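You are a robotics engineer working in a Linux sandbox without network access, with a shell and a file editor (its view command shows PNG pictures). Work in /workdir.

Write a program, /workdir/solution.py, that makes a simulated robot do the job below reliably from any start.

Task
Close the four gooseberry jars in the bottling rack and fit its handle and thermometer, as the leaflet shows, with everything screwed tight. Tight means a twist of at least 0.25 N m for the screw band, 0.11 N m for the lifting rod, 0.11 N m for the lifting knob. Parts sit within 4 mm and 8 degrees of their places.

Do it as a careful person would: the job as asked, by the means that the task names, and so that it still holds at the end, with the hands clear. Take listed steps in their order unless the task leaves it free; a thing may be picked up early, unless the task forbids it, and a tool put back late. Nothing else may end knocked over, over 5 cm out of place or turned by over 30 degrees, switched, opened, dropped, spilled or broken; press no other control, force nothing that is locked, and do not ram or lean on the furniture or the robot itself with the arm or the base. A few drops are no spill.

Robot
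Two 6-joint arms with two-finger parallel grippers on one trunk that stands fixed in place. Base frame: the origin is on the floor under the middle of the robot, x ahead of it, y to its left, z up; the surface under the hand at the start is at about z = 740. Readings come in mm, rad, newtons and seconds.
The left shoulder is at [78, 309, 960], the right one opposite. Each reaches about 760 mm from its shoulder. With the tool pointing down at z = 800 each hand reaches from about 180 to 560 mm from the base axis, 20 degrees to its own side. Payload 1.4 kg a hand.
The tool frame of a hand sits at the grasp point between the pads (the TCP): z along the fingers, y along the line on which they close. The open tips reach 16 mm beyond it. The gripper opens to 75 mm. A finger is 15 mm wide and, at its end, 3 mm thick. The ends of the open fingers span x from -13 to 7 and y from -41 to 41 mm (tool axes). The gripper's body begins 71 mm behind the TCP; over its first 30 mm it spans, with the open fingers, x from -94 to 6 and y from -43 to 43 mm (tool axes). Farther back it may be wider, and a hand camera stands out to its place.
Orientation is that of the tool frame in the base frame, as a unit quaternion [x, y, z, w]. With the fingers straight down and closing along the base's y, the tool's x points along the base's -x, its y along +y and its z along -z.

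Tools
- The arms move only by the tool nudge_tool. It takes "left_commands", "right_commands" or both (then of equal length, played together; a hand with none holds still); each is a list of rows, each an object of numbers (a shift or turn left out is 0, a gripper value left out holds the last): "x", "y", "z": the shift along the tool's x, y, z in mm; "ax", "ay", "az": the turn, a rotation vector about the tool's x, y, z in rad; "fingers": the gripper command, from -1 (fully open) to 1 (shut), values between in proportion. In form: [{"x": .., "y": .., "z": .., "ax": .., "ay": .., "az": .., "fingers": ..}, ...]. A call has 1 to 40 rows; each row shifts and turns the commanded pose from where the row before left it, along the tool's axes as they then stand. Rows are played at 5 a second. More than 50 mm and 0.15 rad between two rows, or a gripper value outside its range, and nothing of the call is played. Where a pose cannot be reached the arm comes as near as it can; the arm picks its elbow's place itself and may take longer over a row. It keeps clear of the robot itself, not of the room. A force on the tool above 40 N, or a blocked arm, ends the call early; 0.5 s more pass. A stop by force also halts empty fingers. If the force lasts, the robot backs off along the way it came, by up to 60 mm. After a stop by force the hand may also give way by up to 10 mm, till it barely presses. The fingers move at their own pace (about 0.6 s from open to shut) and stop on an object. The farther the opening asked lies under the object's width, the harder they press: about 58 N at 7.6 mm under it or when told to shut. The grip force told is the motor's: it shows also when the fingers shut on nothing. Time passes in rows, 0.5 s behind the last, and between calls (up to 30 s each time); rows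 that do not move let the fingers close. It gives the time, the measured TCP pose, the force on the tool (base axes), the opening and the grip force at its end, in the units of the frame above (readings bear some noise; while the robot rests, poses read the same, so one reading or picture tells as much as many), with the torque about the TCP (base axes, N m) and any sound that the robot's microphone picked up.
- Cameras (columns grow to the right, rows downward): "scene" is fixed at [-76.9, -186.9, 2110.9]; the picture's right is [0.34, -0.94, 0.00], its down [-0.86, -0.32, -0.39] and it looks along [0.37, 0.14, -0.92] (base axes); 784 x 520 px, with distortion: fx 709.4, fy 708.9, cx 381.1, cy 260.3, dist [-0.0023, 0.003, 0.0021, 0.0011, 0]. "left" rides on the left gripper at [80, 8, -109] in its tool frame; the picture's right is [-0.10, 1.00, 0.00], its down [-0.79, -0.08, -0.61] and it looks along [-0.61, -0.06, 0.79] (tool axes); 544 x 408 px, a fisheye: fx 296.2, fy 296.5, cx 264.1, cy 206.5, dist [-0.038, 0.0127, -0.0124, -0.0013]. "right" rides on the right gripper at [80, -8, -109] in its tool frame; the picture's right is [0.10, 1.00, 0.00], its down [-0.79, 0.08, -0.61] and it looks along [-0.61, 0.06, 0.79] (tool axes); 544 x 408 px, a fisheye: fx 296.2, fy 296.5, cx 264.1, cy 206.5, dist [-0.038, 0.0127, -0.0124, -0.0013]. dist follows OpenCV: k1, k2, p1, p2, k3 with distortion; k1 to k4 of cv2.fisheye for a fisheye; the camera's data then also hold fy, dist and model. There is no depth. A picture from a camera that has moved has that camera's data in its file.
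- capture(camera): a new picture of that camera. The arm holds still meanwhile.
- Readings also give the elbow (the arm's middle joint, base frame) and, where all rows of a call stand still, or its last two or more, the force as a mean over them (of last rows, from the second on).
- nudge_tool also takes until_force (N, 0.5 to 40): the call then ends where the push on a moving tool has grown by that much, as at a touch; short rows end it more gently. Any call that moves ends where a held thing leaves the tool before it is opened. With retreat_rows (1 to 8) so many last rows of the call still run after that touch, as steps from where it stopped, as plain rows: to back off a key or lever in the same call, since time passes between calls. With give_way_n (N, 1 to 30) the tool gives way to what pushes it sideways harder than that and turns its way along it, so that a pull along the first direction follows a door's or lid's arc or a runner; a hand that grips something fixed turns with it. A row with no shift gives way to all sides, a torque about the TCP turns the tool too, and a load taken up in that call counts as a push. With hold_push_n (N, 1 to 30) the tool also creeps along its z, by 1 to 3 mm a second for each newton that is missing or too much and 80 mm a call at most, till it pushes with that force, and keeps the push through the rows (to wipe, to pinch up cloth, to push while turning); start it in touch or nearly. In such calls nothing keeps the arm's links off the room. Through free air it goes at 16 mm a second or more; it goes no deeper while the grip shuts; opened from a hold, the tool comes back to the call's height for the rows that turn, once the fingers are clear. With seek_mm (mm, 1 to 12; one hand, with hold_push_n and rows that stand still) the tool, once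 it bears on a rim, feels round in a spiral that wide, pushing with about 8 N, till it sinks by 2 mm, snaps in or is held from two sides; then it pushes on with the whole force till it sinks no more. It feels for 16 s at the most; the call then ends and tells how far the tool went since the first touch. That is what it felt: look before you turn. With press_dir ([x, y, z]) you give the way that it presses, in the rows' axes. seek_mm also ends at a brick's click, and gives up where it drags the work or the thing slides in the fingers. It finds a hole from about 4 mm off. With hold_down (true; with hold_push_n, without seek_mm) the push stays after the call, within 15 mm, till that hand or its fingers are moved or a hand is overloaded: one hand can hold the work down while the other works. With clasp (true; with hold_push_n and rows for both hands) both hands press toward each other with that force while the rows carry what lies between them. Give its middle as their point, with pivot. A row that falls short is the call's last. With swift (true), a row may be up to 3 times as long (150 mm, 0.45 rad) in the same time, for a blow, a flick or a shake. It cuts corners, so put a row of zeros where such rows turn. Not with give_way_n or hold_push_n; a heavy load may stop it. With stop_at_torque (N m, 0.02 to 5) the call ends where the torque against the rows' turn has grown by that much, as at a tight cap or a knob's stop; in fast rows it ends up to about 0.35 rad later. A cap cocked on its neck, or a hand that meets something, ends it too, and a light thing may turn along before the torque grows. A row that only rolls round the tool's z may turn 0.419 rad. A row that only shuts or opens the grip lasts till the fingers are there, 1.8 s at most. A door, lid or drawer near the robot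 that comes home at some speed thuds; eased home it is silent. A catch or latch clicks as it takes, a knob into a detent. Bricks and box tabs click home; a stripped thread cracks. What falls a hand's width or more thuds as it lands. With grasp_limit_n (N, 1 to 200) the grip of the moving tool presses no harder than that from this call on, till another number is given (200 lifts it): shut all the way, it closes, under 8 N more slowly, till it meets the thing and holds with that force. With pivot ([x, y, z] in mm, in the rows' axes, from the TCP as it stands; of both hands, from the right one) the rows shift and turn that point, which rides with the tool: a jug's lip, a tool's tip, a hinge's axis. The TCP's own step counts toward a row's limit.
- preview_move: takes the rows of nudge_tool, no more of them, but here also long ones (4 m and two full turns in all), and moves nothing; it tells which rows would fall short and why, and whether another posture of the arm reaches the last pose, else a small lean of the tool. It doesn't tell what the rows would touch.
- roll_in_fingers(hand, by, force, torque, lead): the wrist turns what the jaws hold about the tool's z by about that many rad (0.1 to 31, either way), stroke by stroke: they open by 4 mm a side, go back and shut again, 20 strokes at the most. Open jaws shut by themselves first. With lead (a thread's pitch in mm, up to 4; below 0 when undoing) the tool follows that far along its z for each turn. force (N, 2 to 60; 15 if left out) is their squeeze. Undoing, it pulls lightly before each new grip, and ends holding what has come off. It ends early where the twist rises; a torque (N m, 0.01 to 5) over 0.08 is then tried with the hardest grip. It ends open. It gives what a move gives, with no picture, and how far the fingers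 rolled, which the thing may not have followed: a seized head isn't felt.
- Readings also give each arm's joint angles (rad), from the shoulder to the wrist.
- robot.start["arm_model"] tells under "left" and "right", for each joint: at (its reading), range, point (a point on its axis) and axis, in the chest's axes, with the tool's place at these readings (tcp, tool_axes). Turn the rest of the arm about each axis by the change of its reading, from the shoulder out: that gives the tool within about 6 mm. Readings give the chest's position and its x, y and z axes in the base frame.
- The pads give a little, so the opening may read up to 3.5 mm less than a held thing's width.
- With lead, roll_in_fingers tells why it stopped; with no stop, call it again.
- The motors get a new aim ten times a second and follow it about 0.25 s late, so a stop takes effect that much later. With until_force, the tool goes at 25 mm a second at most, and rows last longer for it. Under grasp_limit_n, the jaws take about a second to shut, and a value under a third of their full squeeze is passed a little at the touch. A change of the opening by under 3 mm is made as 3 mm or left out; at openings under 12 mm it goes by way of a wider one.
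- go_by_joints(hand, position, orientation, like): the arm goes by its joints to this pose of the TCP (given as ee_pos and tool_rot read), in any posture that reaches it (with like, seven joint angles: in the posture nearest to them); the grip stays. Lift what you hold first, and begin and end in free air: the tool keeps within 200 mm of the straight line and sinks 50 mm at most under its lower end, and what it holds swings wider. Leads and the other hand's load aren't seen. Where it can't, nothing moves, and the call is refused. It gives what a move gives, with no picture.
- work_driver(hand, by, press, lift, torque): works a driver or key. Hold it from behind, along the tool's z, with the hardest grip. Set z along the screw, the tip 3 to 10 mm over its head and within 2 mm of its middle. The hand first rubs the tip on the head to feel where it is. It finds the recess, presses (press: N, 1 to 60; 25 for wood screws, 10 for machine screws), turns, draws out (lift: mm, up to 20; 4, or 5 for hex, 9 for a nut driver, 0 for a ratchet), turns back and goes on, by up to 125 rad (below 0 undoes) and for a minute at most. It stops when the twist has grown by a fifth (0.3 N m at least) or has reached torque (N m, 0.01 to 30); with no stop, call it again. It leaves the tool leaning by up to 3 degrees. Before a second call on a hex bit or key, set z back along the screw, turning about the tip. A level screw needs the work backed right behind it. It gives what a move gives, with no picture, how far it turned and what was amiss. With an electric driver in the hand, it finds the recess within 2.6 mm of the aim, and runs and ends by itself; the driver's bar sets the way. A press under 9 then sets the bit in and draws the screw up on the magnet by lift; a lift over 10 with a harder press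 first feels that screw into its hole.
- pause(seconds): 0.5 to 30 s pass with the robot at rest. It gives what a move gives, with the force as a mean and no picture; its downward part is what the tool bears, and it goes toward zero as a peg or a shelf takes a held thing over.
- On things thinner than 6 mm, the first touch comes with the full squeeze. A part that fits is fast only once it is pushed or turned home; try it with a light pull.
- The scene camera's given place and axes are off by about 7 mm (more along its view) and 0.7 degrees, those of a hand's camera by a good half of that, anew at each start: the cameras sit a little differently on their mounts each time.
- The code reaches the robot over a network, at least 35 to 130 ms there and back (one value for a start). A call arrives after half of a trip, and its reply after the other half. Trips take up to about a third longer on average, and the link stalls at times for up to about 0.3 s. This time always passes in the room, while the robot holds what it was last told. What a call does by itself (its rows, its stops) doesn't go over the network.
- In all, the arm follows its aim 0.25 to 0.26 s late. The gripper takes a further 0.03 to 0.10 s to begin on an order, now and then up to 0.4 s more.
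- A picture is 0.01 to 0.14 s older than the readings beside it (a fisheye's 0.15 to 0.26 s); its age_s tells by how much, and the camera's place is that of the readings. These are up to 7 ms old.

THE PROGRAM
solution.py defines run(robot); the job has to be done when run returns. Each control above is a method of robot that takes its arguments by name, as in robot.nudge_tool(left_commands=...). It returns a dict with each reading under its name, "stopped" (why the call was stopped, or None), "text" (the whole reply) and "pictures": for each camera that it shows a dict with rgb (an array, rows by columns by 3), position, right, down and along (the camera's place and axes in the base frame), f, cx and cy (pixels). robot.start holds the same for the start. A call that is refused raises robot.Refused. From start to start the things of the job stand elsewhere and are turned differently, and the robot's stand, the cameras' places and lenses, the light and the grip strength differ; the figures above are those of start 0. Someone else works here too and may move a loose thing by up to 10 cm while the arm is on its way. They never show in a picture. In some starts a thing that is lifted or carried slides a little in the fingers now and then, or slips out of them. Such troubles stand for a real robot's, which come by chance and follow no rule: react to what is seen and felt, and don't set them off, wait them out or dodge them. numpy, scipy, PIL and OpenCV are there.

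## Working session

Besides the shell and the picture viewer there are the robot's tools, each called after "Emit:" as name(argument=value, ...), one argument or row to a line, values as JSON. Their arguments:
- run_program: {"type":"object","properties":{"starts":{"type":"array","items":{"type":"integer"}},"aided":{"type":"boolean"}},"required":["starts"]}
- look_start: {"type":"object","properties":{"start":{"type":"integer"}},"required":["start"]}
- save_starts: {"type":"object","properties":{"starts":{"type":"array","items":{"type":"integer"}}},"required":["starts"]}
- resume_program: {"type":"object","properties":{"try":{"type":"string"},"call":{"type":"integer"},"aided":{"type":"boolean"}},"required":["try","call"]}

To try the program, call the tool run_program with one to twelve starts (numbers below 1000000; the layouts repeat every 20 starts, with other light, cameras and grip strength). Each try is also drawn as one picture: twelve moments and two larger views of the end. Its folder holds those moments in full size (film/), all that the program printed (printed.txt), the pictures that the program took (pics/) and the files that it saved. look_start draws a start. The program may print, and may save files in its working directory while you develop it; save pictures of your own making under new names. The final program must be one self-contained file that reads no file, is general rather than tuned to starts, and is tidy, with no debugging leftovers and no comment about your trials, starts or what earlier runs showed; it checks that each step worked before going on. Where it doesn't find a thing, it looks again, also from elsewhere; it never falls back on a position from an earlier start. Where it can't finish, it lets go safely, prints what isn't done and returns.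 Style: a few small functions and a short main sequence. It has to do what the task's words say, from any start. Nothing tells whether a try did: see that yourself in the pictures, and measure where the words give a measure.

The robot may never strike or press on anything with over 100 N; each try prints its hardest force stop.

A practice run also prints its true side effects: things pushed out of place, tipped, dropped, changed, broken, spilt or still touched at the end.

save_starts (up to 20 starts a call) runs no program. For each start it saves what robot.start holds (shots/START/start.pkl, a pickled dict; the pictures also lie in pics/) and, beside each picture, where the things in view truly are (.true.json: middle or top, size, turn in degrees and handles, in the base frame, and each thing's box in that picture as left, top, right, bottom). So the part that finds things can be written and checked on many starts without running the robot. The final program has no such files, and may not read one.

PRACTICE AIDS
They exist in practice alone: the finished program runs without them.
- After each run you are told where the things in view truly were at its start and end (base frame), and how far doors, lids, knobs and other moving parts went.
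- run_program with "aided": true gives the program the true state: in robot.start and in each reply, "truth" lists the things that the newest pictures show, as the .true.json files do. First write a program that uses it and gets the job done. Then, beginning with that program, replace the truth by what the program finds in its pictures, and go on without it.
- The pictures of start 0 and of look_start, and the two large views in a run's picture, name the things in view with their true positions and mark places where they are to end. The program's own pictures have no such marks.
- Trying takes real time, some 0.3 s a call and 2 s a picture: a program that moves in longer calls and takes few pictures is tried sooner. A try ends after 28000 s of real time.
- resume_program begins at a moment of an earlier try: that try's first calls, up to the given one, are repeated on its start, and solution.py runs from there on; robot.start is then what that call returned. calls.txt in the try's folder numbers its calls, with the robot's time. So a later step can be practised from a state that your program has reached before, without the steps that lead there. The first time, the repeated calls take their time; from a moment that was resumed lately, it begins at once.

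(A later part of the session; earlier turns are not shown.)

```bash
cd /workdir && wc -l src/*.py && cat src/i_work.py
```

```text
  104 src/a_geo.py
  262 src/b_arm.py
   70 src/c_hand.py
  171 src/c_view.py
  197 src/d_rack.py
   95 src/e_parts.py
  312 src/f_find.py
  170 src/g_plan.py
  228 src/h_look.py
  304 src/i_work.py
   85 src/j_job.py
 1998 total


# ---------------------------------------------------------------- handling the parts

class Fitting:
    """How a part goes on its base: the height of its foot when let go, how far it sinks in on the way there,
    how much farther it is screwed, by about what angle, and the twist at which the screwing ends."""

    def __init__(self, base, height, depth, thread=0, angle=0, twist=0):
        self.base, self.height, self.depth, self.thread, self.angle, self.twist = base, height, depth, thread, angle, twist


FITTINGS = {JAR: Fitting(POCKET, 8, 20), RING: Fitting(JAR, 70, 3), LID: Fitting(RING, -5, 8),
            BAND: Fitting(RING, -6, 12, 6, 555, 0.35), THERMOMETER: Fitting(TUBE, 8, 42),
            ROD: Fitting(STUD, 27, 6, 7.5, 2150, 0.2), KNOB: Fitting(ROD, 116.5, 4.5, 7.5, 2150, 0.2)}
TRIES = [(0, 0), (1.5, 0), (-1.5, 0), (3, 0), (-3, 0), (0, 1.5), (0, -1.5), (1.8, 1.8), (-1.8, -1.8), (1.8, -1.8), (-1.8, 1.8),
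         (4.5, 0), (-4.5, 0), (0, 3), (0, -3)]
ASIDE = (0, 4)


class Misfit(Trouble):
    """A part seems to be in its seat, but has to be put in anew."""


class Seat:
    """The place where a part belongs, the correction to it as the hand's camera saw it, and how far the part has been screwed."""

    def __init__(self, kind, base):
        self.kind, self.base, self.fitting = kind, base, FITTINGS[kind]
        self.shift, self.turned, self.misfit = np.zeros(3), 0, False

    @property
    def home(self):
        return self.base.pose @ frame((self.fitting.height - self.fitting.thread) * UP)

    @property
    def pose(self):
        return shifted(self.home, self.shift + self.fitting.thread * UP)

    def has(self, thing):
        miss = thing.place - Thing(self.kind, self.home).place
        near = np.hypot(*miss[:2]) < (5 if self.kind is RING else 9) and -5 < miss[2] < 4.5 + self.fitting.thread
        return near and lean(thing.pose) < 8 and not self.misfit


def hover(thing, hold):
    """How far over a grasp the fingertips are clear of the part."""
    return max(thing.top - carry(thing.pose, hold.height * UP)[2] + 15, 25)


def approach(arm, goal):
    """Bring the open fingers down round a part."""
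    arm.glide(over(goal, 19), step=12)
    arm.lower(over(goal, [12, 5.5, 0]))
    arm.settle(goal, 1.2, 3)


def reach_for(scene, arm, thing, hold, grasp, views):
    """Go over a part, make sure that it is still there, and lower the fingers round it."""
    scene.park(but=arm)
    travel(scene, arm, over(thing.pose @ grasp, hover(thing, hold)), width=hold.opening, rest=1)
    views = [view for view in views if view.chain is arm.chain] + [arm.look()]
    refine(views, thing, STANDING if lean(thing.pose) < 0.1 else [2] * 6)
    if refine(views[-1:], thing, [0.7, 0.7, 0.4, 0.01, 0.01, 0.01]) < 0.01:
        raise Trouble(f"the {thing.kind.name} is no longer under the hand")
    goal = thing.pose @ grasp
    approach(arm, over(goal, 3) if hold is WALL else goal)
    if hold is WALL:
        arm.glide(over(goal, -2), step=4)


def take(scene, leg, thing, views):
    arm, hold = leg.arm, leg.hold
    arm.tried.append(thing.pose @ leg.grasp)
    reach_for(scene, arm, thing, hold, leg.grasp, views)
    arm.grip(0, grasp_limit_n=hold.force)
    held = centred(inverse(arm.pose) @ thing.pose, hold)
    if hold in SCOOPS:
        arm.glide(shifted(arm.pose, 14 * UP), step=4, rest=2)
    if abs(arm.width - hold.width) > 2.5:
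        let_go(arm, hold)
        raise Trouble(f"the fingers did not get the {thing.kind.name}")
    arm.load, arm.hold, arm.held, arm.clamped, arm.unsure, thing.doubts = thing, hold, held, arm.width, True, 0
    check_load(arm, 0)
    arm.glide(over(arm.pose, 40 if thing.kind is THERMOMETER else 14), step=8)
    arm.glide(reachable(arm, shifted(arm.pose, 12 * UP)), rest=1)
    arm.check_grip()
    arm.tried.pop()


def let_go(arm, hold):
    """Open the fingers and draw them up clear of the part."""
    arm.follow([arm.pose], width=hold.release, rest=2, grasp_limit_n=200)
    arm.load = None
    arm.glide(over(arm.pose, 12), step=8)
    arm.glide(reachable(arm, over(arm.pose, 35), min(arm.angles[2] + 0.05, BENT)), step=15, width=OPEN if hold is WALL else None, rest=1)


def carry_over(scene, arm, end, height, rise):
    """Bring the held part to that height over a pose; returns how it is to be turned there, and a view from there."""
    spins = frame(axes=np.array([spin(yaw) for yaw in arm.hold.yaws]))
    goals = end @ spins @ inverse(arm.held)
    things = scene.around(Thing(arm.load.kind, end), arm.load)
    costs = [strain(arm, goals, hand_shape(arm.hold.opening), things, height) for height in (rise, 0)]
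    costs = np.minimum(costs[0], costs[1] + TIGHT / 2)
    if costs.min() == np.inf:
        raise Trouble(f"the {arm.load.kind.name} cannot be put down as it is held")
    travel(scene, arm, shifted(goals[costs.argmin()], height * UP), rest=1)
    return spins[costs.argmin()], check_load(arm)


def press(arm, goal, height):
    """Lower the hand softly toward a height over a goal; returns the height that it has got to."""
    arm.glide(shifted(goal, height * UP), step=4, rest=1)
    return arm.pose[2, 3] - goal[2, 3]


def aims(arm, goal, rim, offsets):
    """Goals a little to the side of one; for each in turn the part is lifted and brought to just over the rim."""
    for count, offset in enumerate(offsets):
        aim = shifted(goal, spin(heading(goal)) @ [*offset, 0])
        arm.glide(shifted(aim, (rim + (11 if count else 17)) * UP), step=12, rest=1)
        arm.lower(shifted(aim, np.outer(rim + np.array([4] if count else [10, 4]), UP)))
        yield aim
        arm.glide(shifted(arm.pose, (aim[2, 3] + rim + 5 - arm.pose[2, 3]) * UP), step=8)
        arm.check_grip()
    raise Blocked(f"the {arm.load.kind.name} does not go in")


def push_home(arm, goal, depth):
    """Lower a part into its seat; where it stops on the rim, try a little to the side."""
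    for count, aim in enumerate(aims(arm, goal, depth, TRIES)):
        height = press(arm, aim, max(depth - 8, -3))
        if height < depth - 4:
            height = press(arm, aim, -3)
        if 2 < height < depth - 4:
            height = press(arm, aim, -7)
        if height < (2.6 + 0.3 * count if arm.load.kind is BAND else depth / 2):
            return


def touch(arm, goal, start):
    """Lower the hand in small steps till it stops sinking; returns its height over a goal."""
    height = np.inf
    for aim in np.arange(start, -12, -2.5):
        last, height = height, press(arm, goal, aim)
        if height > max(last - 1, aim + 4):
            break
    return height


def feel_home(arm, goal, depth):
    """Set a part on a stud: it is on where it stops by about a depth lower than on the stud's top, which is felt first."""
    top = depth - 3
    for aim in aims(arm, goal, depth + 2, [ASIDE, *TRIES, ASIDE]):
        height = touch(arm, aim, depth + 3)
        top = max(top, height)
        if height < top - 1.5:
            height = press(arm, aim, top - depth - 8)
        if height < top - depth - 4.5:
            arm.glide(shifted(arm.pose, 25 * UP), step=8)
            raise Blocked(f"the {arm.load.kind.name} has gone down beside the stud")
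        if height < top - depth + 2.1:
            return


def put_in(scene, arm, seat):
    thing, depth = arm.load, seat.fitting.depth
    height = max(depth + 32, max(other.top for other in scene.fixed if other.kind in (POCKET, JAR, LID)) + 12 - seat.pose[2, 3])
    turned, view = carry_over(scene, arm, seat.pose, height, depth + 8)
    if rack_moved(scene, view):
        find_rack(scene, arm)
        turned, view = carry_over(scene, arm, seat.pose, height, depth + 8)
    aim_at(scene, view, seat)
    goal = seat.pose @ turned @ inverse(arm.held)
    if thing.kind is RING:
        goal = shifted(goal, -0.7 * goal[:3, 1])  # the side away from the fingers has to drop past the lip by itself
        arm.glide(shifted(goal, 20 * UP), step=12, rest=1)
        arm.lower(shifted(goal, np.outer([13, 7], UP)))
        press(arm, goal, 0)
    else:
        (feel_home if thing.kind in (ROD, KNOB) else push_home)(arm, goal, depth)
    arm.check_grip()
    thing.pose, seat.turned, seat.misfit = seat.pose, 0, False
    let_go(arm, arm.hold)


def put_down(scene, arm, end):
    """Lower the held part till it rests on the table or on a board, and let go."""
    thing = arm.load
    goal = end @ carry_over(scene, arm, end, 30, 25)[0] @ inverse(arm.held)
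    arm.lower(shifted(goal, np.outer([18, 7], UP)))
    for height in (-5, -10, -15):
        if press(arm, goal, height) > height + 3:
            break
    thing.pose = arm.pose @ arm.held
    let_go(arm, arm.hold)


def widest_stroke(scene, thing, hold, pose):
    """An arm and its tool poses for a long, easy, clockwise turn about a part."""
    best = (np.inf,)
    for arm in scene.arms:
        costs = worst = strains(scene, arm, hold, pose, thing, 12)
        for count in range(2, 26):
            worst = np.maximum(worst, np.roll(costs, count - 1, 1))
            pitch, first = np.unravel_index(worst.argmin(), worst.shape)
            if worst.min() + 40 / count < best[0]:
                best = worst.min() + 40 / count, arm, pose @ hold.grasps[pitch, first - np.arange(count)]
    if best[0] == np.inf:
        raise Trouble(f"no hand can turn the {thing.kind.name}")
    return best[1:]


def reach_round(scene, thing, hold, pose):
    """Lower the open fingers of either hand round a seated part that is to end at a pose; returns the arm and its stroke."""
    arm, poses = widest_stroke(scene, thing, hold, pose)
    scene.park(but=arm)
    travel(scene, arm, over(poses[0], hover(thing, hold) + (thing.pose - pose)[2, 3]), width=hold.opening, rest=1)
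    check_seated(arm, thing)
    approach(arm, poses[0])
    return arm, poses


def centre_ring(scene, thing):
    """Close the fingers lightly round the jar's neck from two sides: that pushes the ring over the lip."""
    arm, poses = reach_round(scene, thing, NECK, thing.pose)
    arm.grip(0, grasp_limit_n=NECK.force)
    arm.follow([arm.pose], width=NECK.opening, rest=1)
    arm.follow(poses[1:13], rest=1)
    arm.settle(poses[:13][-1], 1.5, 2)
    arm.grip(0)
    width = arm.width
    let_go(arm, NECK)
    if abs(width - NECK.width) > 2.5:
        raise Misfit("the ring does not go over the lip")
    check_seated(arm, thing, 0.36)


def stroke(arm, poses, hold, twist):
    """Grip, turn till the twist has grown by that much, and go back open; returns the angle turned and whether it has."""
    arm.settle(poses[0], 1.5, 2)
    arm.grip(0, grasp_limit_n=200)
    if abs(arm.width - hold.width) > 3.5:
        let_go(arm, hold)
        raise Trouble("the part to be screwed is not between the fingers")
    stopped = not arm.follow(shifted(poses[1:], (arm.pose[2, 3] - poses[0, 2, 3] - 2) * UP), stop_at_torque=twist)
    reached = np.argmin([np.linalg.norm(gap(arm.pose, pose)[3:]) for pose in poses])
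    arm.follow([arm.pose], width=hold.opening - 4, rest=1)
    arm.follow(poses[reached::-1])
    return reached * hold.yaws[1], stopped


def tighten(scene, thing, seat):
    """Screw a part down till strokes in a row end at its twist: two, or where that comes early, more and a look at it."""
    hold, fitting = HOLDS[thing.kind][0], seat.fitting
    end = shifted(seat.home, seat.shift)
    arm, poses = reach_round(scene, thing, hold, end)
    stops, early = 0, True
    while stops < (4 if early else 2) and (stops or seat.turned < fitting.angle + 900):
        angle, stopped = stroke(arm, poses, hold, fitting.twist)
        seat.turned += angle + 5 * (angle > 25)
        stops, early = stops + 1 if stopped and angle < 25 else int(stopped), seat.turned < 0.8 * fitting.angle
    thing.pose = end
    let_go(arm, hold)
    if not stops:
        raise Misfit(f"the {thing.kind.name} does not get tight")
    if early:
        check_seated(arm, thing)


def next_leg(scene, thing, seat):
    """The leg to a part's seat; where there is none, or where a ring is still on its puck, one to a place on the table."""
    onward = fitter(scene, thing, seat)
    leg, holds = onward(thing.pose), HOLDS[thing.kind]
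    if thing.kind is RING and thing.pose[2, 3] > BOARD + 6 and not in_rack(scene.rack, thing.place):
        leg.cost, holds = np.inf, SCOOPS if lean(thing.pose) < 12 else holds
    elif thing.kind is RING:
        holds = [WALL]
    return leg if leg.cost < TIGHT else cheapest([leg] + relay_legs(scene, thing, holds, onward))


def bring(scene, thing, seat):
    """Take a part one step nearer to its seat; True once it is in."""
    leg = next_leg(scene, thing, seat)
    views = inspect(scene, leg.arm if leg.cost < np.inf else scene.nearer_arm(thing.place), thing)
    if seat.has(thing):
        thing.pose = seat.pose
        return True
    leg = next_leg(scene, thing, seat)
    if leg.cost == np.inf:
        raise Trouble(f"no hand can take the {thing.kind.name}")
    take(scene, leg, thing, views)
    if not in_rack(scene.rack, leg.end[:3, 3]):
        put_down(scene, leg.arm, leg.end)
        return False
    try:
        put_in(scene, leg.arm, seat)
    except Blocked:
        leg.arm.unsure = True
        put_in(scene, leg.arm, seat)
    if thing.kind in (JAR, LID, THERMOMETER):
        check_seated(leg.arm, thing)
    return True
```

```bash
cd /workdir && cat src/j_job.py && cat build.py
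```

```text
# ---------------------------------------------------------------- the job

def search_again(scene):
    """Look over the whole table for the parts that are unaccounted for."""
    views = [view for arm in scene.arms for view in survey(scene, arm)]
    scene.loose = [thing for thing in scene.loose if likeness(nearest_views(views, thing.place, 4), thing.kind, thing.pose) > 0.03]
    take_stock(scene, views)


def easiest(scene, seat):
    """The loose part that is best brought to a seat; one that lies on its side comes first, while there is room."""
    if sum(thing.kind is seat.kind for thing in scene.things) < seat.kind.count:
        search_again(scene)
    things = [thing for thing in scene.loose if thing.kind is seat.kind]
    if not things:
        scene.ruled_out.clear()
        raise Trouble(f"no {seat.kind.name} is to be seen")
    return min(things, key=lambda thing: next_leg(scene, thing, seat).cost - TIGHT * (lean(thing.pose) > 45))


def free_hands(scene):
    """Put down what a hand still holds; what has slipped out lies somewhere under the hand."""
    for arm in [arm for arm in scene.arms if arm.load]:
        arm.wait(1.5)
        arm.clamped, kind = arm.width, arm.load.kind
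        if arm.width > 2.5:
            ends = [end for end, _ in rest_poses(kind, free_spots(scene, arm.load)[:6])]
            shape, spins = arm.shape(), frame(axes=np.array([spin(yaw) for yaw in arm.hold.yaws]))
            put_down(scene, arm, min(ends, key=lambda end: strain(arm, end @ spins @ inverse(arm.held), shape, [], 25).min()))
        else:
            pose = arm.pose @ arm.held
            arm.load.pose, arm.load = resting(kind, pose[:3, :3], carry(pose, kind.middle * UP), BOARD), None


def install(scene, seat):
    """Fetch a part, fit it and screw it tight; what goes wrong is tried again."""
    thing, troubled = None, False
    for _ in range(20):
        try:
            if troubled:
                free_hands(scene)
                if thing and in_rack(scene.rack, thing.place):
                    find_rack(scene, scene.nearer_arm(thing.place))
            thing, troubled = thing or easiest(scene, seat), False
            if bring(scene, thing, seat):
                if seat.fitting.twist:
                    tighten(scene, thing, seat)
                elif thing.kind is RING:
                    centre_ring(scene, thing)
                scene.loose.remove(thing)
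                scene.fixed.append(Thing(thing.kind, seat.home))
                return
        except Trouble as trouble:
            print(f"Trying again: {trouble}.")
            troubled, seat.misfit = True, seat.misfit or isinstance(trouble, Misfit)
            if isinstance(trouble, Missing):
                scene.loose.remove(thing)
                scene.ruled_out.append(thing)
                thing = None
    raise Trouble(f"a {seat.kind.name} could not be fitted")


def clear_away(scene):
    """Leave the hands empty and out of the way."""
    try:
        free_hands(scene)
        scene.park()
    except Trouble as trouble:
        print(f"The hands are not clear: {trouble}.")


def run(robot):
    scene = Scene(robot)
    try:
        get_bearings(scene)
        for kind in KINDS:
            for base in [thing for thing in scene.fixed if thing.kind is FITTINGS[kind].base]:
                install(scene, Seat(kind, base))
        print("All done.")
    except (Trouble, robot.Refused) as trouble:
        lacking = {kind.name: kind.count - sum(thing.kind is kind for thing in scene.fixed) for kind in KINDS}
        print(f"Not finished: {trouble}. Still to be fitted:", ", ".join(f"{n} x {name}" for name, n in lacking.items() if n))
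    clear_away(scene)
"""build.py [dev]: concatenate src/*.py into solution.py (dev: with the tracing hooks)."""
import glob,sys
text=''.join(open(f).read() for f in sorted(glob.glob('/workdir/src/[a-y]_*.py')))
if len(sys.argv)>1:
    text+='\n\n'+open('/workdir/dev/tap.py').read()+'\n'+open('/workdir/dev/hooks.py').read()
    for f in sys.argv[2:]: text+='\n'+open(f).read()
open('/workdir/solution.py','w').write(text);print(len(text.split('\n')),'lines')
```

```bash
cd /workdir && cat src/g_plan.py src/h_look.py
```

```text
# ---------------------------------------------------------------- grasps and free ways

PAD = (1, 0, 11)
TIGHT = 30


class Hold:
    """A way to grip a part: the point of its axis at a height comes to lie at a point of the tool (pad).

    The fingers open to release when they let go; with a roll (degrees) one of them is lower than the other."""

    def __init__(self, height, width, force, opening, pitches=range(-20, 61, 5), pad=PAD, yaws=np.arange(0, 360, 7.5),
                 release=None, roll=0):
        self.height, self.width, self.force, self.opening, self.pad = height, width, force, opening, np.array(pad, float)
        self.yaws, self.release = np.array(yaws), release or opening
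        axes = np.array([[pointing(yaw, pitch) for yaw in self.yaws] for pitch in pitches]) @ turn([np.radians(roll), 0, 0])
        self.grasps = frame(height * UP - axes @ self.pad, axes)


# A ring is pinched by its wall. Its puck fills its hole, so there one fingertip goes under the overhang and lifts it.
WALL = Hold(0.5, 5.4, 10, 22, pad=(1.5, -19.3, 15), release=11)
SCOOPS = [Hold(0, 5.2, 10, 22, (-10, -5, 0, 5, 10), (1, -side * 11.3, 24), release=16, roll=side * 35) for side in (-1, 1)]
NECK = Hold(-8, 43.3, 10, 64)
HOLDS = {  # the first one serves to fit the part
    JAR: [Hold(33, 51.7, 30, 72, yaws=range(0, 360, 60)), Hold(60, 43.2, 200, 57, range(-70, 71, 10)),
          Hold(24, 51.7, 200, 68, range(-130, 131, 10), yaws=range(0, 360, 60)),
          Hold(18, 59.5, 200, 72, range(-130, 131, 10), yaws=range(30, 360, 60))],
    RING: [WALL, *SCOOPS],
    LID: [Hold(18.5, 23.5, 20, 37)],
    BAND: [Hold(15, 51, 25, 70)],
    THERMOMETER: [Hold(131, 16.5, 30, 34), Hold(85, 12.6, 30, 30, range(-90, 91, 10))],
    ROD: [Hold(96, 19.5, 200, 38), Hold(60, 11.6, 30, 30, range(-90, 91, 10))],
    KNOB: [Hold(21, 36.7, 25, 56), Hold(7, 20.7, 30, 38, range(100, 261, 5))]}


def off_body(points):
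    """How far points are from the trunk and from the shoulders' columns."""
    x, y, z = np.moveaxis(points, -1, 0)
    return np.minimum(np.maximum(x - 170, z - 844), np.hypot(np.hypot(x - 60, np.abs(y) - 300), np.maximum(z - 912, 0)) - 95)


def clearance(poses, shape, things):
    """How far a shape (points in the tool's frame) keeps from things, boards and robot in each pose, up to 40 mm."""
    points = hand_points(poses, shape)
    gaps = np.minimum(points[..., 2] - np.where(shape[:, 2] > -5, TABLE - 6, BOARD), np.minimum(off_body(points), 40))
    for thing in things:
        hull = carry(thing.pose, thing.kind.hull)
        near = ((points > hull.min(0) - 40) & (points < hull.max(0) + 40)).all(-1)
        gaps[near] = np.minimum(gaps[near], thing.covers(points[near]) - 6 * thing.kind.slender)
    return (gaps - 3 * (shape[:, 2] < -30)).min(-1)


def strain(arm, poses, shape, things, rise=0, spare=12):
    """How awkward tool poses are: near the joints' ends, near things, or leaning; over TIGHT they may touch, at inf they will not do."""
    angles, room = arm.chain.readings_for(poses)
    room = np.minimum(room, arm.chain.readings_for(shifted(poses, rise * UP))[1] + 0.02) if rise else room
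    room = np.minimum(room, np.minimum((poses[..., 0, 3] - 205) / 100, 1.3 - arm.outward * angles[..., 0]))
    clear = np.full(room.shape, -9.0)
    clear[room > 0.03] = clearance(poses[room > 0.03], shape, things)
    cost = (6 * np.maximum(0.4 - room, 0) + 3 * np.maximum(1 - clear / spare, 0) ** 2 + 2 * np.arccos(-poses[..., 2, 2].clip(-1, 1)) ** 2
            + 0.3 * angles[..., 5] ** 2 + 0.5 * (angles[..., 4] - np.pi / 2) ** 2)
    return np.where(clear > spare / 6 - 6, cost + TIGHT * (clear < spare / 6) * (1 + spare / 30 - clear / 5), np.inf)


def reachable(arm, pose, elbow=0):
    """The pose, drawn in toward the shoulder as far as it has to be, or till the elbow is bent that much."""
    poses = shifted(pose, np.arange(0, 240, 3)[:, None] * unit((arm.chain.points[0] - pose[:3, 3]) * [1, 1, 0]))
    angles, room = arm.chain.readings_for(poses)
    return poses[np.argmax((room > 0.03) & (angles[:, 2] > elbow))]


def ascent(arm, posture, level):
    """Postures that lead from one up to a level, or as far as the arm gets."""
    start = arm.chain.true_tool(posture)
    poses = [reachable(arm, pose, min(posture[2] - 0.05, BENT)) for pose in line(start, over(start, level - start[2, 3]), 22)
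             if pose[2, 3] > start[2, 3] + 5]
    angles, room = arm.chain.readings_for(np.array([start, *poses]))
    return np.vstack([posture, angles[1:][np.minimum.accumulate(room[1:] > 0)]])


def ways(arm, goal):
    """Lists of postures that lead to a goal: the direct one, then ever higher ones."""
    end = arm.postures([goal])[0]
    yield arm.swing_path(arm.angles, end)
    for level in np.arange(min(arm.pose[2, 3], goal[2, 3]) + 25, TABLE + 330, 25):
        rise, fall = ascent(arm, arm.angles, level), ascent(arm, end, level)[::-1]
        yield np.vstack([rise[1:], arm.swing_path(rise[-1], fall[0]), fall[1:]])


def travel(scene, arm, goal, width=None, **options):
    """Take the hand and what it holds to a pose, by the lowest way that keeps clear."""
    shape = np.vstack([hand_shape(arm.width), arm.shape(width or OPEN)])
    things = [thing for thing in scene.things if thing is not arm.load]
    best = None
    for path in ways(arm, reachable(arm, goal)):
        steps = np.vstack([arm.angles, path])
        poses = arm.chain.true_tool(np.vstack([steps, (steps[1:] + steps[:-1]) / 2]))
        clear = clearance(poses, shape, things)
        needs = [clear[end] - 2 + 0.1 * np.linalg.norm(poses[:, :3, 3] - poses[end, :3, 3], axis=1) for end in (0, len(path))]
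        lack = (np.minimum(np.minimum(*needs), 22) - clear).max()
        best = min(best or (np.inf,), (lack, path), key=lambda way: way[0])
        if lack < 0:
            break
    arm.sag = arm.sag.clip(-0.03, 0.03)
    if not arm.follow_angles(best[1], width=width, **options):
        raise Trouble(f"the {arm.side} hand was stopped on its way")


class Leg:
    """An arm's best way to take a part from one pose to another in a hold."""

    def __init__(self, arm, hold, end, takes, puts):
        self.arm, self.hold, self.end = arm, hold, end
        costs = takes.min(1) + puts.min(1)
        self.cost, self.grasp = costs.min(), hold.grasps[costs.argmin(), takes[costs.argmin()].argmin()]


def cheapest(legs):
    return min(legs, key=lambda leg: leg.cost)


def strains(scene, arm, hold, pose, thing, rise):
    """The strain of each of a hold's grasps, with the part at a pose.

    Those that have failed there count more, and so do those on the low side of a ring that is askew."""
    poses = pose @ hold.grasps
    costs = strain(arm, poses, hand_shape(hold.opening), scene.around(Thing(thing.kind, pose), thing), rise)
    if hold is WALL and lean(pose) > 3:
        costs = costs + 3 * (1 - poses[..., 2, 1] / np.sin(np.radians(lean(pose))))
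    for failed in arm.tried:
        costs = costs + 2 * np.exp(-((poses - failed)[..., :3, :] ** 2 * [2, 2, 2, 0.002]).sum((-1, -2)))
    return costs


def fitter(scene, thing, seat):
    """A function that gives the best leg from any pose of a part to its seat."""
    hold, rise = HOLDS[thing.kind][0], seat.fitting.depth + 6
    puts = {arm: strains(scene, arm, hold, seat.pose, thing, rise) for arm in scene.arms}
    return lambda pose: cheapest(Leg(arm, hold, seat.pose, strains(scene, arm, hold, pose, thing, 0.7 * rise), puts[arm]) for arm in puts)


def free_spots(scene, thing):
    """Some plain places with room for a part, well apart from each other, those nearest to it first."""
    plain, spots = scene.flats if thing.kind.slender else scene.spots, []
    room = np.min([other.covers(plain + 10 * UP) for other in scene.things if other is not thing], 0)
    for spot in sorted(plain[room >= min(60, np.median(room))], key=lambda spot: np.linalg.norm(spot - thing.place)):
        if all(np.linalg.norm(spot - other) > 70 for other in spots):
            spots.append(spot)
    return spots


def rest_poses(kind, spots):
    """Pairs of poses for a part at some spots, were they on a board: as it is let go, and as it settles."""
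    return [[resting(kind, axes, spot + axes @ UP * (kind.middle - kind.length / 2), BOARD) for axes in pair]
            for spot in spots for leans in kind.rests.items() for pair in zip(*(attitudes(lean, 8) for lean in leans))]


def relay_legs(scene, thing, holds, onward):
    """First legs to places on the table; those cost less from which the part can be taken on to its seat."""
    takes = {(arm, hold): strains(scene, arm, hold, thing.pose, thing, 15) for arm in scene.arms for hold in holds}
    legs = []
    for end, settled in rest_poses(thing.kind, free_spots(scene, thing)[:10]):
        firsts = [Leg(arm, hold, end, costs, strains(scene, arm, hold, end, thing, 25)) for (arm, hold), costs in takes.items()
                  if costs.min() < np.inf]
        if firsts and cheapest(firsts).cost < np.inf:
            legs.append(cheapest(firsts))
            legs[-1].cost += min(onward(settled).cost, 2 * TIGHT) + np.linalg.norm(end[:3, 3] - thing.place) / 300
    return legs


# ---------------------------------------------------------------- keeping track of things

class Missing(Trouble):
    """A part is not where it was thought to be."""


class Scene:
    """The arms, the rack, the loose parts, the things that stay where they are, and free spots on the table:
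    those that look plain, and those known to be flat because a part stood level there."""

    def __init__(self, robot):
        self.arms = [Arm(robot, side) for side in ("left", "right")]
        self.rack, self.loose, self.fixed, self.ruled_out, self.spots, self.flats = None, [], [], [], None, None

    @property
    def things(self):
        return self.loose + self.fixed

    def under(self, thing):
        """The fixed things on a part's axis."""
        return [other for other in self.fixed if np.hypot(*(other.place - thing.place)[:2]) < 9]

    def around(self, thing, *spared):
        return [other for other in self.things if other not in (*self.under(thing), thing, *spared)]

    def nearer_arm(self, place):
        return min(self.arms, key=lambda arm: np.linalg.norm(place - arm.chain.points[0]))

    def note_stand(self, thing):
        """Keep track of the puck or the holder that a part is on."""
        stand, level = STANDS.get(thing.kind, (None, 0))
        if lean(thing.pose) < 3 and abs(thing.pose[2, 3] - level) < 3:
            others = [other for other in self.fixed if other.kind is not stand or np.hypot(*(other.place - thing.place)[:2]) > 35]
            self.fixed = others + [Thing(stand, thing.pose)]

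    def outline(self, eye):
        jars = [thing.place for thing in self.fixed if thing.kind is JAR]
        return rack_outline(eye, [np.argmin(np.linalg.norm(carry(self.rack, POCKETS) - jar, axis=1)) for jar in jars])

    def park(self, but=None):
        for arm in self.arms:
            pose = frame([230, arm.outward * 480, TABLE + 230], pointing(arm.outward * 20))
            if arm is not but and np.linalg.norm(gap(arm.pose, pose)) > 40:
                travel(self, arm, pose)


def survey(scene, arm):
    """Views of the arm's half of the table, from above all that stands on it."""
    side, views = arm.outward, []
    scene.park(but=arm)
    for reach, pitch, angle in [(375, 5, a) for a in (40, 13, -13, -40)] + [(260, -10, a) for a in (-48, -15, 20, 55)]:
        place = arm.chain.points[0] + spin(side * angle) @ [reach, 0, 0]
        poses = frame([*place[:2], TABLE + 235], np.array([pointing(0.8 * side * angle, pitch + more) for more in range(0, 21, 4)]))
        travel(scene, arm, poses[np.argmax(arm.chain.readings_for(poses)[1] > 0.03)], width=OPEN, rest=1)
        views.append(arm.look())
    return views


def take_stock(scene, views):
    """Add the parts that are unaccounted for to the scene."""
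    wanted = {kind: kind.count - sum(thing.kind is kind for thing in scene.things) for kind in KINDS}
    for thing in find_things(views, scene.rack, wanted, scene.things, scene.ruled_out):
        scene.loose.append(thing)
        scene.note_stand(thing)
    scene.spots = plain_spots(views)


def get_bearings(scene):
    """Calibrate both arms on the rack and find all the parts."""
    views, sightings = [], {}
    for arm in scene.arms:
        seen = survey(scene, arm)
        scene.rack = learn_arm(arm, seen, sightings)
        views += seen
    for view in views:
        view.place()
    scene.fixed = [Thing(kind, scene.rack @ frame(place))
                   for kind, place in [(POCKET, pocket) for pocket in POCKETS] + [(TUBE, SLEEVE), (STUD, 0 * UP)]]
    take_stock(scene, views)
    flats = [thing.pose[:3, 3] for thing in scene.loose if thing.kind in (JAR, LID) and lean(thing.pose) < 0.1]
    scene.flats = np.array(flats) if flats else scene.spots


def stations(scene, arm, place, distances=(185, 220, 270)):
    """Two poses from which the camera has a free view of a place, from near by and from different sides."""
    axes = np.array([pointing(bearing(arm, place) + yaw, pitch) for yaw in range(-60, 61, 15) for pitch in range(-10, 51, 10)])
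    poses = np.concatenate([aimed(arm, place, axes, distance) for distance in distances])
    sights = (poses @ arm.chain.mount)[:, :3, 3] - place
    things = [thing for thing in scene.things if thing is not arm.load]
    costs = strain(arm, poses, arm.shape(), things, spare=40) + np.linalg.norm(sights, axis=1) / 40
    if costs.min() == np.inf:
        raise Trouble(f"the {arm.side} camera cannot be brought to look at {np.round(place)}")
    for thing in things:
        if np.hypot(*(thing.place - place)[:2]) > 20:
            costs += np.maximum(22 - thing.covers(place + sights[:, None] * np.linspace(0.2, 1, 12)[:, None]).min(1), 0) / 5
    apart = np.linalg.norm(unit(sights)[:, None] - unit(sights), axis=2)
    pair = np.unravel_index(np.argmin(costs[:, None] + costs + 12 * np.maximum(0.55 - apart, 0)), apart.shape)
    return sorted(poses[list(pair)], key=lambda pose: np.linalg.norm(gap(arm.pose, pose) * [1, 1, 1, 150, 150, 150]))


def look_closely(scene, arm, place, *distances):
    views = []
    scene.park(but=arm)
    for pose in stations(scene, arm, place, *distances):
        travel(scene, arm, pose, width=None if arm.load else OPEN, rest=1)
        views.append(check_load(arm) if arm.load else arm.look())
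    return views


def find_rack(scene, arm):
    """Look for the rack; where it has been moved, move all that is in it along."""
    found = []
    for view in look_closely(scene, arm, scene.rack[:3, 3], (300, 350, 400)):
        for guess in (scene.rack, frame(rack_guess(view)[1][:3, 3], scene.rack[:3, :3])):
            fit = spot_rack(view, guess, 30, range(-30, 31, 6), outline=scene.outline)
            place = view.ground(view.pixels(fit.pose[:3, 3]), TABLE)
            if fit.share > 0.55 and fit.count > 30:
                found.append((fit.count * unit(view.eye - place)[2], frame(place, spin(heading(fit.pose)))))
    if not found:
        raise Trouble("the rack is not to be seen")
    if all(np.linalg.norm(gap(scene.rack, pose) * [1, 1, 1, 90, 90, 90]) > 3.5 for _, pose in found):
        move = best_of(found)[1] @ inverse(scene.rack)
        for thing in scene.things:
            if in_rack(scene.rack, thing.place) and thing is not arm.load:
                thing.pose = move @ thing.pose
        scene.rack = move @ scene.rack


def turn_to_flats(views, pose):
    """A jar's pose, turned about its axis to where its six sides show."""
    poses = [pose @ frame(axes=spin(yaw)) for yaw in range(-30, 30, 3)]
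    return poses[np.argmax([np.max(slide(views, FLATS, pose)) for pose in poses])]


def refine(views, thing, spread):
    """Fit a part's pose to views; returns how well the last of them shows it."""
    thing.pose = fit_pose(views, thing.pose, thing.kind.outline, spread, (5, 4, 3, 2, 2), thing.kind.middle * UP).pose
    return likeness(views[-1:], thing.kind, thing.pose)


def inspect(scene, arm, thing):
    """Look at a loose part from near by and measure its pose; returns the views."""
    views = look_closely(scene, arm, thing.place)
    poses = [thing.pose] + starts(thing.kind, thing.place, thing.pose[2, 3] if in_rack(scene.rack, thing.place) else TABLE + 8)
    if thing.kind.slender and lean(thing.pose) > 35:
        poses += [thing.pose @ frame(length * UP, turn([np.pi, 0, 0])) for length in thing.kind.length + np.array([-15, 15])]
    score, pose = best_match(views, thing.kind, poses)
    if score < (0.235 if thing.kind is JAR or in_rack(scene.rack, thing.place) else 0.19):
        raise Missing(f"the {thing.kind.name} is not where it was")
    thing.pose = turn_to_flats(views, pose) if thing.kind is JAR and lean(pose) < 45 else pose
    scene.note_stand(thing)
    return views


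def centred(held, hold):
    """A part's pose in the tool's frame after the fingers have closed on it."""
    grasp = inverse(min(hold.grasps.reshape(-1, 4, 4), key=lambda grasp: -np.trace(held[:3, :3] @ grasp[:3, :3])))
    tilt = np.arctan2(np.cross(grasp[:3, 2], held[:3, 2])[1], grasp[:3, 2] @ held[:3, 2])
    point = carry(held, hold.height * UP) * [1, 0, 1] + hold.pad * [0, 1, 0]
    return frame(point, turn([0, tilt, 0]) @ grasp[:3, :3]) @ frame(-hold.height * UP)


def seen_in_hand(arm, view, sinking):
    """The held part's pose in the tool's frame: it may have sunk or swung in the fingers, and a ring swings about its wall."""
    own, kind = copy.copy(view), arm.load.kind
    own.pose = arm.chain.true_mount()
    if arm.hold is WALL:
        fits = [fit_pose([own], shifted(arm.held, [x, 0, 0]), kind.outline, [2, 0.7, 1.2, 4, 4, 0.4]) for x in range(-6, 7, 2)]
        return max(fits, key=lambda fit: fit.count).pose
    depths = np.arange(sinking + 1)
    shifts = -np.outer(depths, arm.pose[2, :3] * [1, 0, 1])
    pad = frame(carry(arm.held, arm.hold.height * UP))
    swings = np.arange(-8, 9, 2) if kind.slender and arm.unsure else np.zeros(1)
    poses = [pad @ frame(axes=turn([0, np.radians(swing), 0])) @ inverse(pad) @ arm.held for swing in swings]
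    scores = np.array([slide([own], kind, pose, shifts) for pose in poses]) - 0.004 * (depths + np.abs(swings)[:, None])
    start = shifted(poses[scores.max(1).argmax()], shifts[scores.max(0).argmax()])
    return fit_pose([own], start, kind.outline, [0.6, 0.3, 0.6, 0.4, 0.8, 0.4], (4, 3, 2, 2), arm.hold.height * UP).pose


def check_load(arm, sinking=12):
    """Feel whether the part is still in the fingers and see how far it has slid; returns the view, with the part masked."""
    thing, view = arm.load, arm.look()
    arm.check_grip()
    if thing.kind is not JAR:
        arm.held = seen_in_hand(arm, view, sinking)
    thing.pose, arm.unsure = arm.pose @ arm.held, False
    hide(view, carry(thing.pose, thing.kind.hull), 2)
    return view


def rack_moved(scene, view):
    """Whether a view shows that the rack is not where it is thought to be."""
    fit = fit_pose([view], scene.rack, scene.outline, [2, 2, 0.7, 0.1, 0.1, 0.5], (5, 4, 3, 2, 2))
    return fit.share < 0.45 and fit.count > 25 * fit.share


def refit(views, thing, spread, reach=7):
    """The best fit of an upright part that may be some millimetres to a side."""
    guesses = thing.pose, best_shift(views, thing.kind, thing.pose, table_grid(1, 0, (0, 0), (reach, reach)).reshape(-1, 3))[1]
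    fits = [fit_pose(views, pose, thing.kind.outline, spread, (5, 4, 3, 2, 2), thing.kind.middle * UP) for pose in guesses]
    return max(fits, key=lambda fit: fit.count)


def aim_at(scene, view, seat):
    """Correct a seat's pose by a view: the thing that the part goes on shows its direction best, and the rack its distance."""
    base, pivot = seat.base, carry(inverse(scene.rack), seat.home[:3, 3])
    fit = fit_pose([view], scene.rack, scene.outline, [3, 3, 2, 0.3, 0.3, 0.3], (6, 5, 4, 3, 2, 2), pivot)
    seat.shift = (carry(fit.pose, pivot) - seat.home[:3, 3]) * (fit.share > 0.4)
    if base.kind in KINDS:
        doubt = 1 if base.kind is JAR else 2  # glass shows only faintly
        fit = refit([view], Thing(base.kind, shifted(base.pose, seat.shift)), [doubt] * 3 + [0.1] * 3, 7 * (doubt - 1))
        step, sight = (fit.pose - base.pose)[:3, 3] - seat.shift, unit(view.eye - seat.home[:3, 3])
        seat.shift += (step - sight * (step @ sight)) * (fit.share > 0.25)


def check_seated(arm, thing, least=0.24):
    """Look whether a part is where it was put; once more if it seems not, as the hand may still have been swaying.

    Less is asked of a part that was doubted before and then proved to be there."""
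    for _ in range(2):
        views = [arm.look()]
        if plainness(views, thing.kind, refit(views, thing, [1.5, 1.5, 0.7, 1, 1, 1]).pose) > least * 0.85 ** thing.doubts:
            return
        arm.wait(1.5)
    thing.doubts += 1
    raise Trouble(f"the {thing.kind.name} does not seem to sit right")
```

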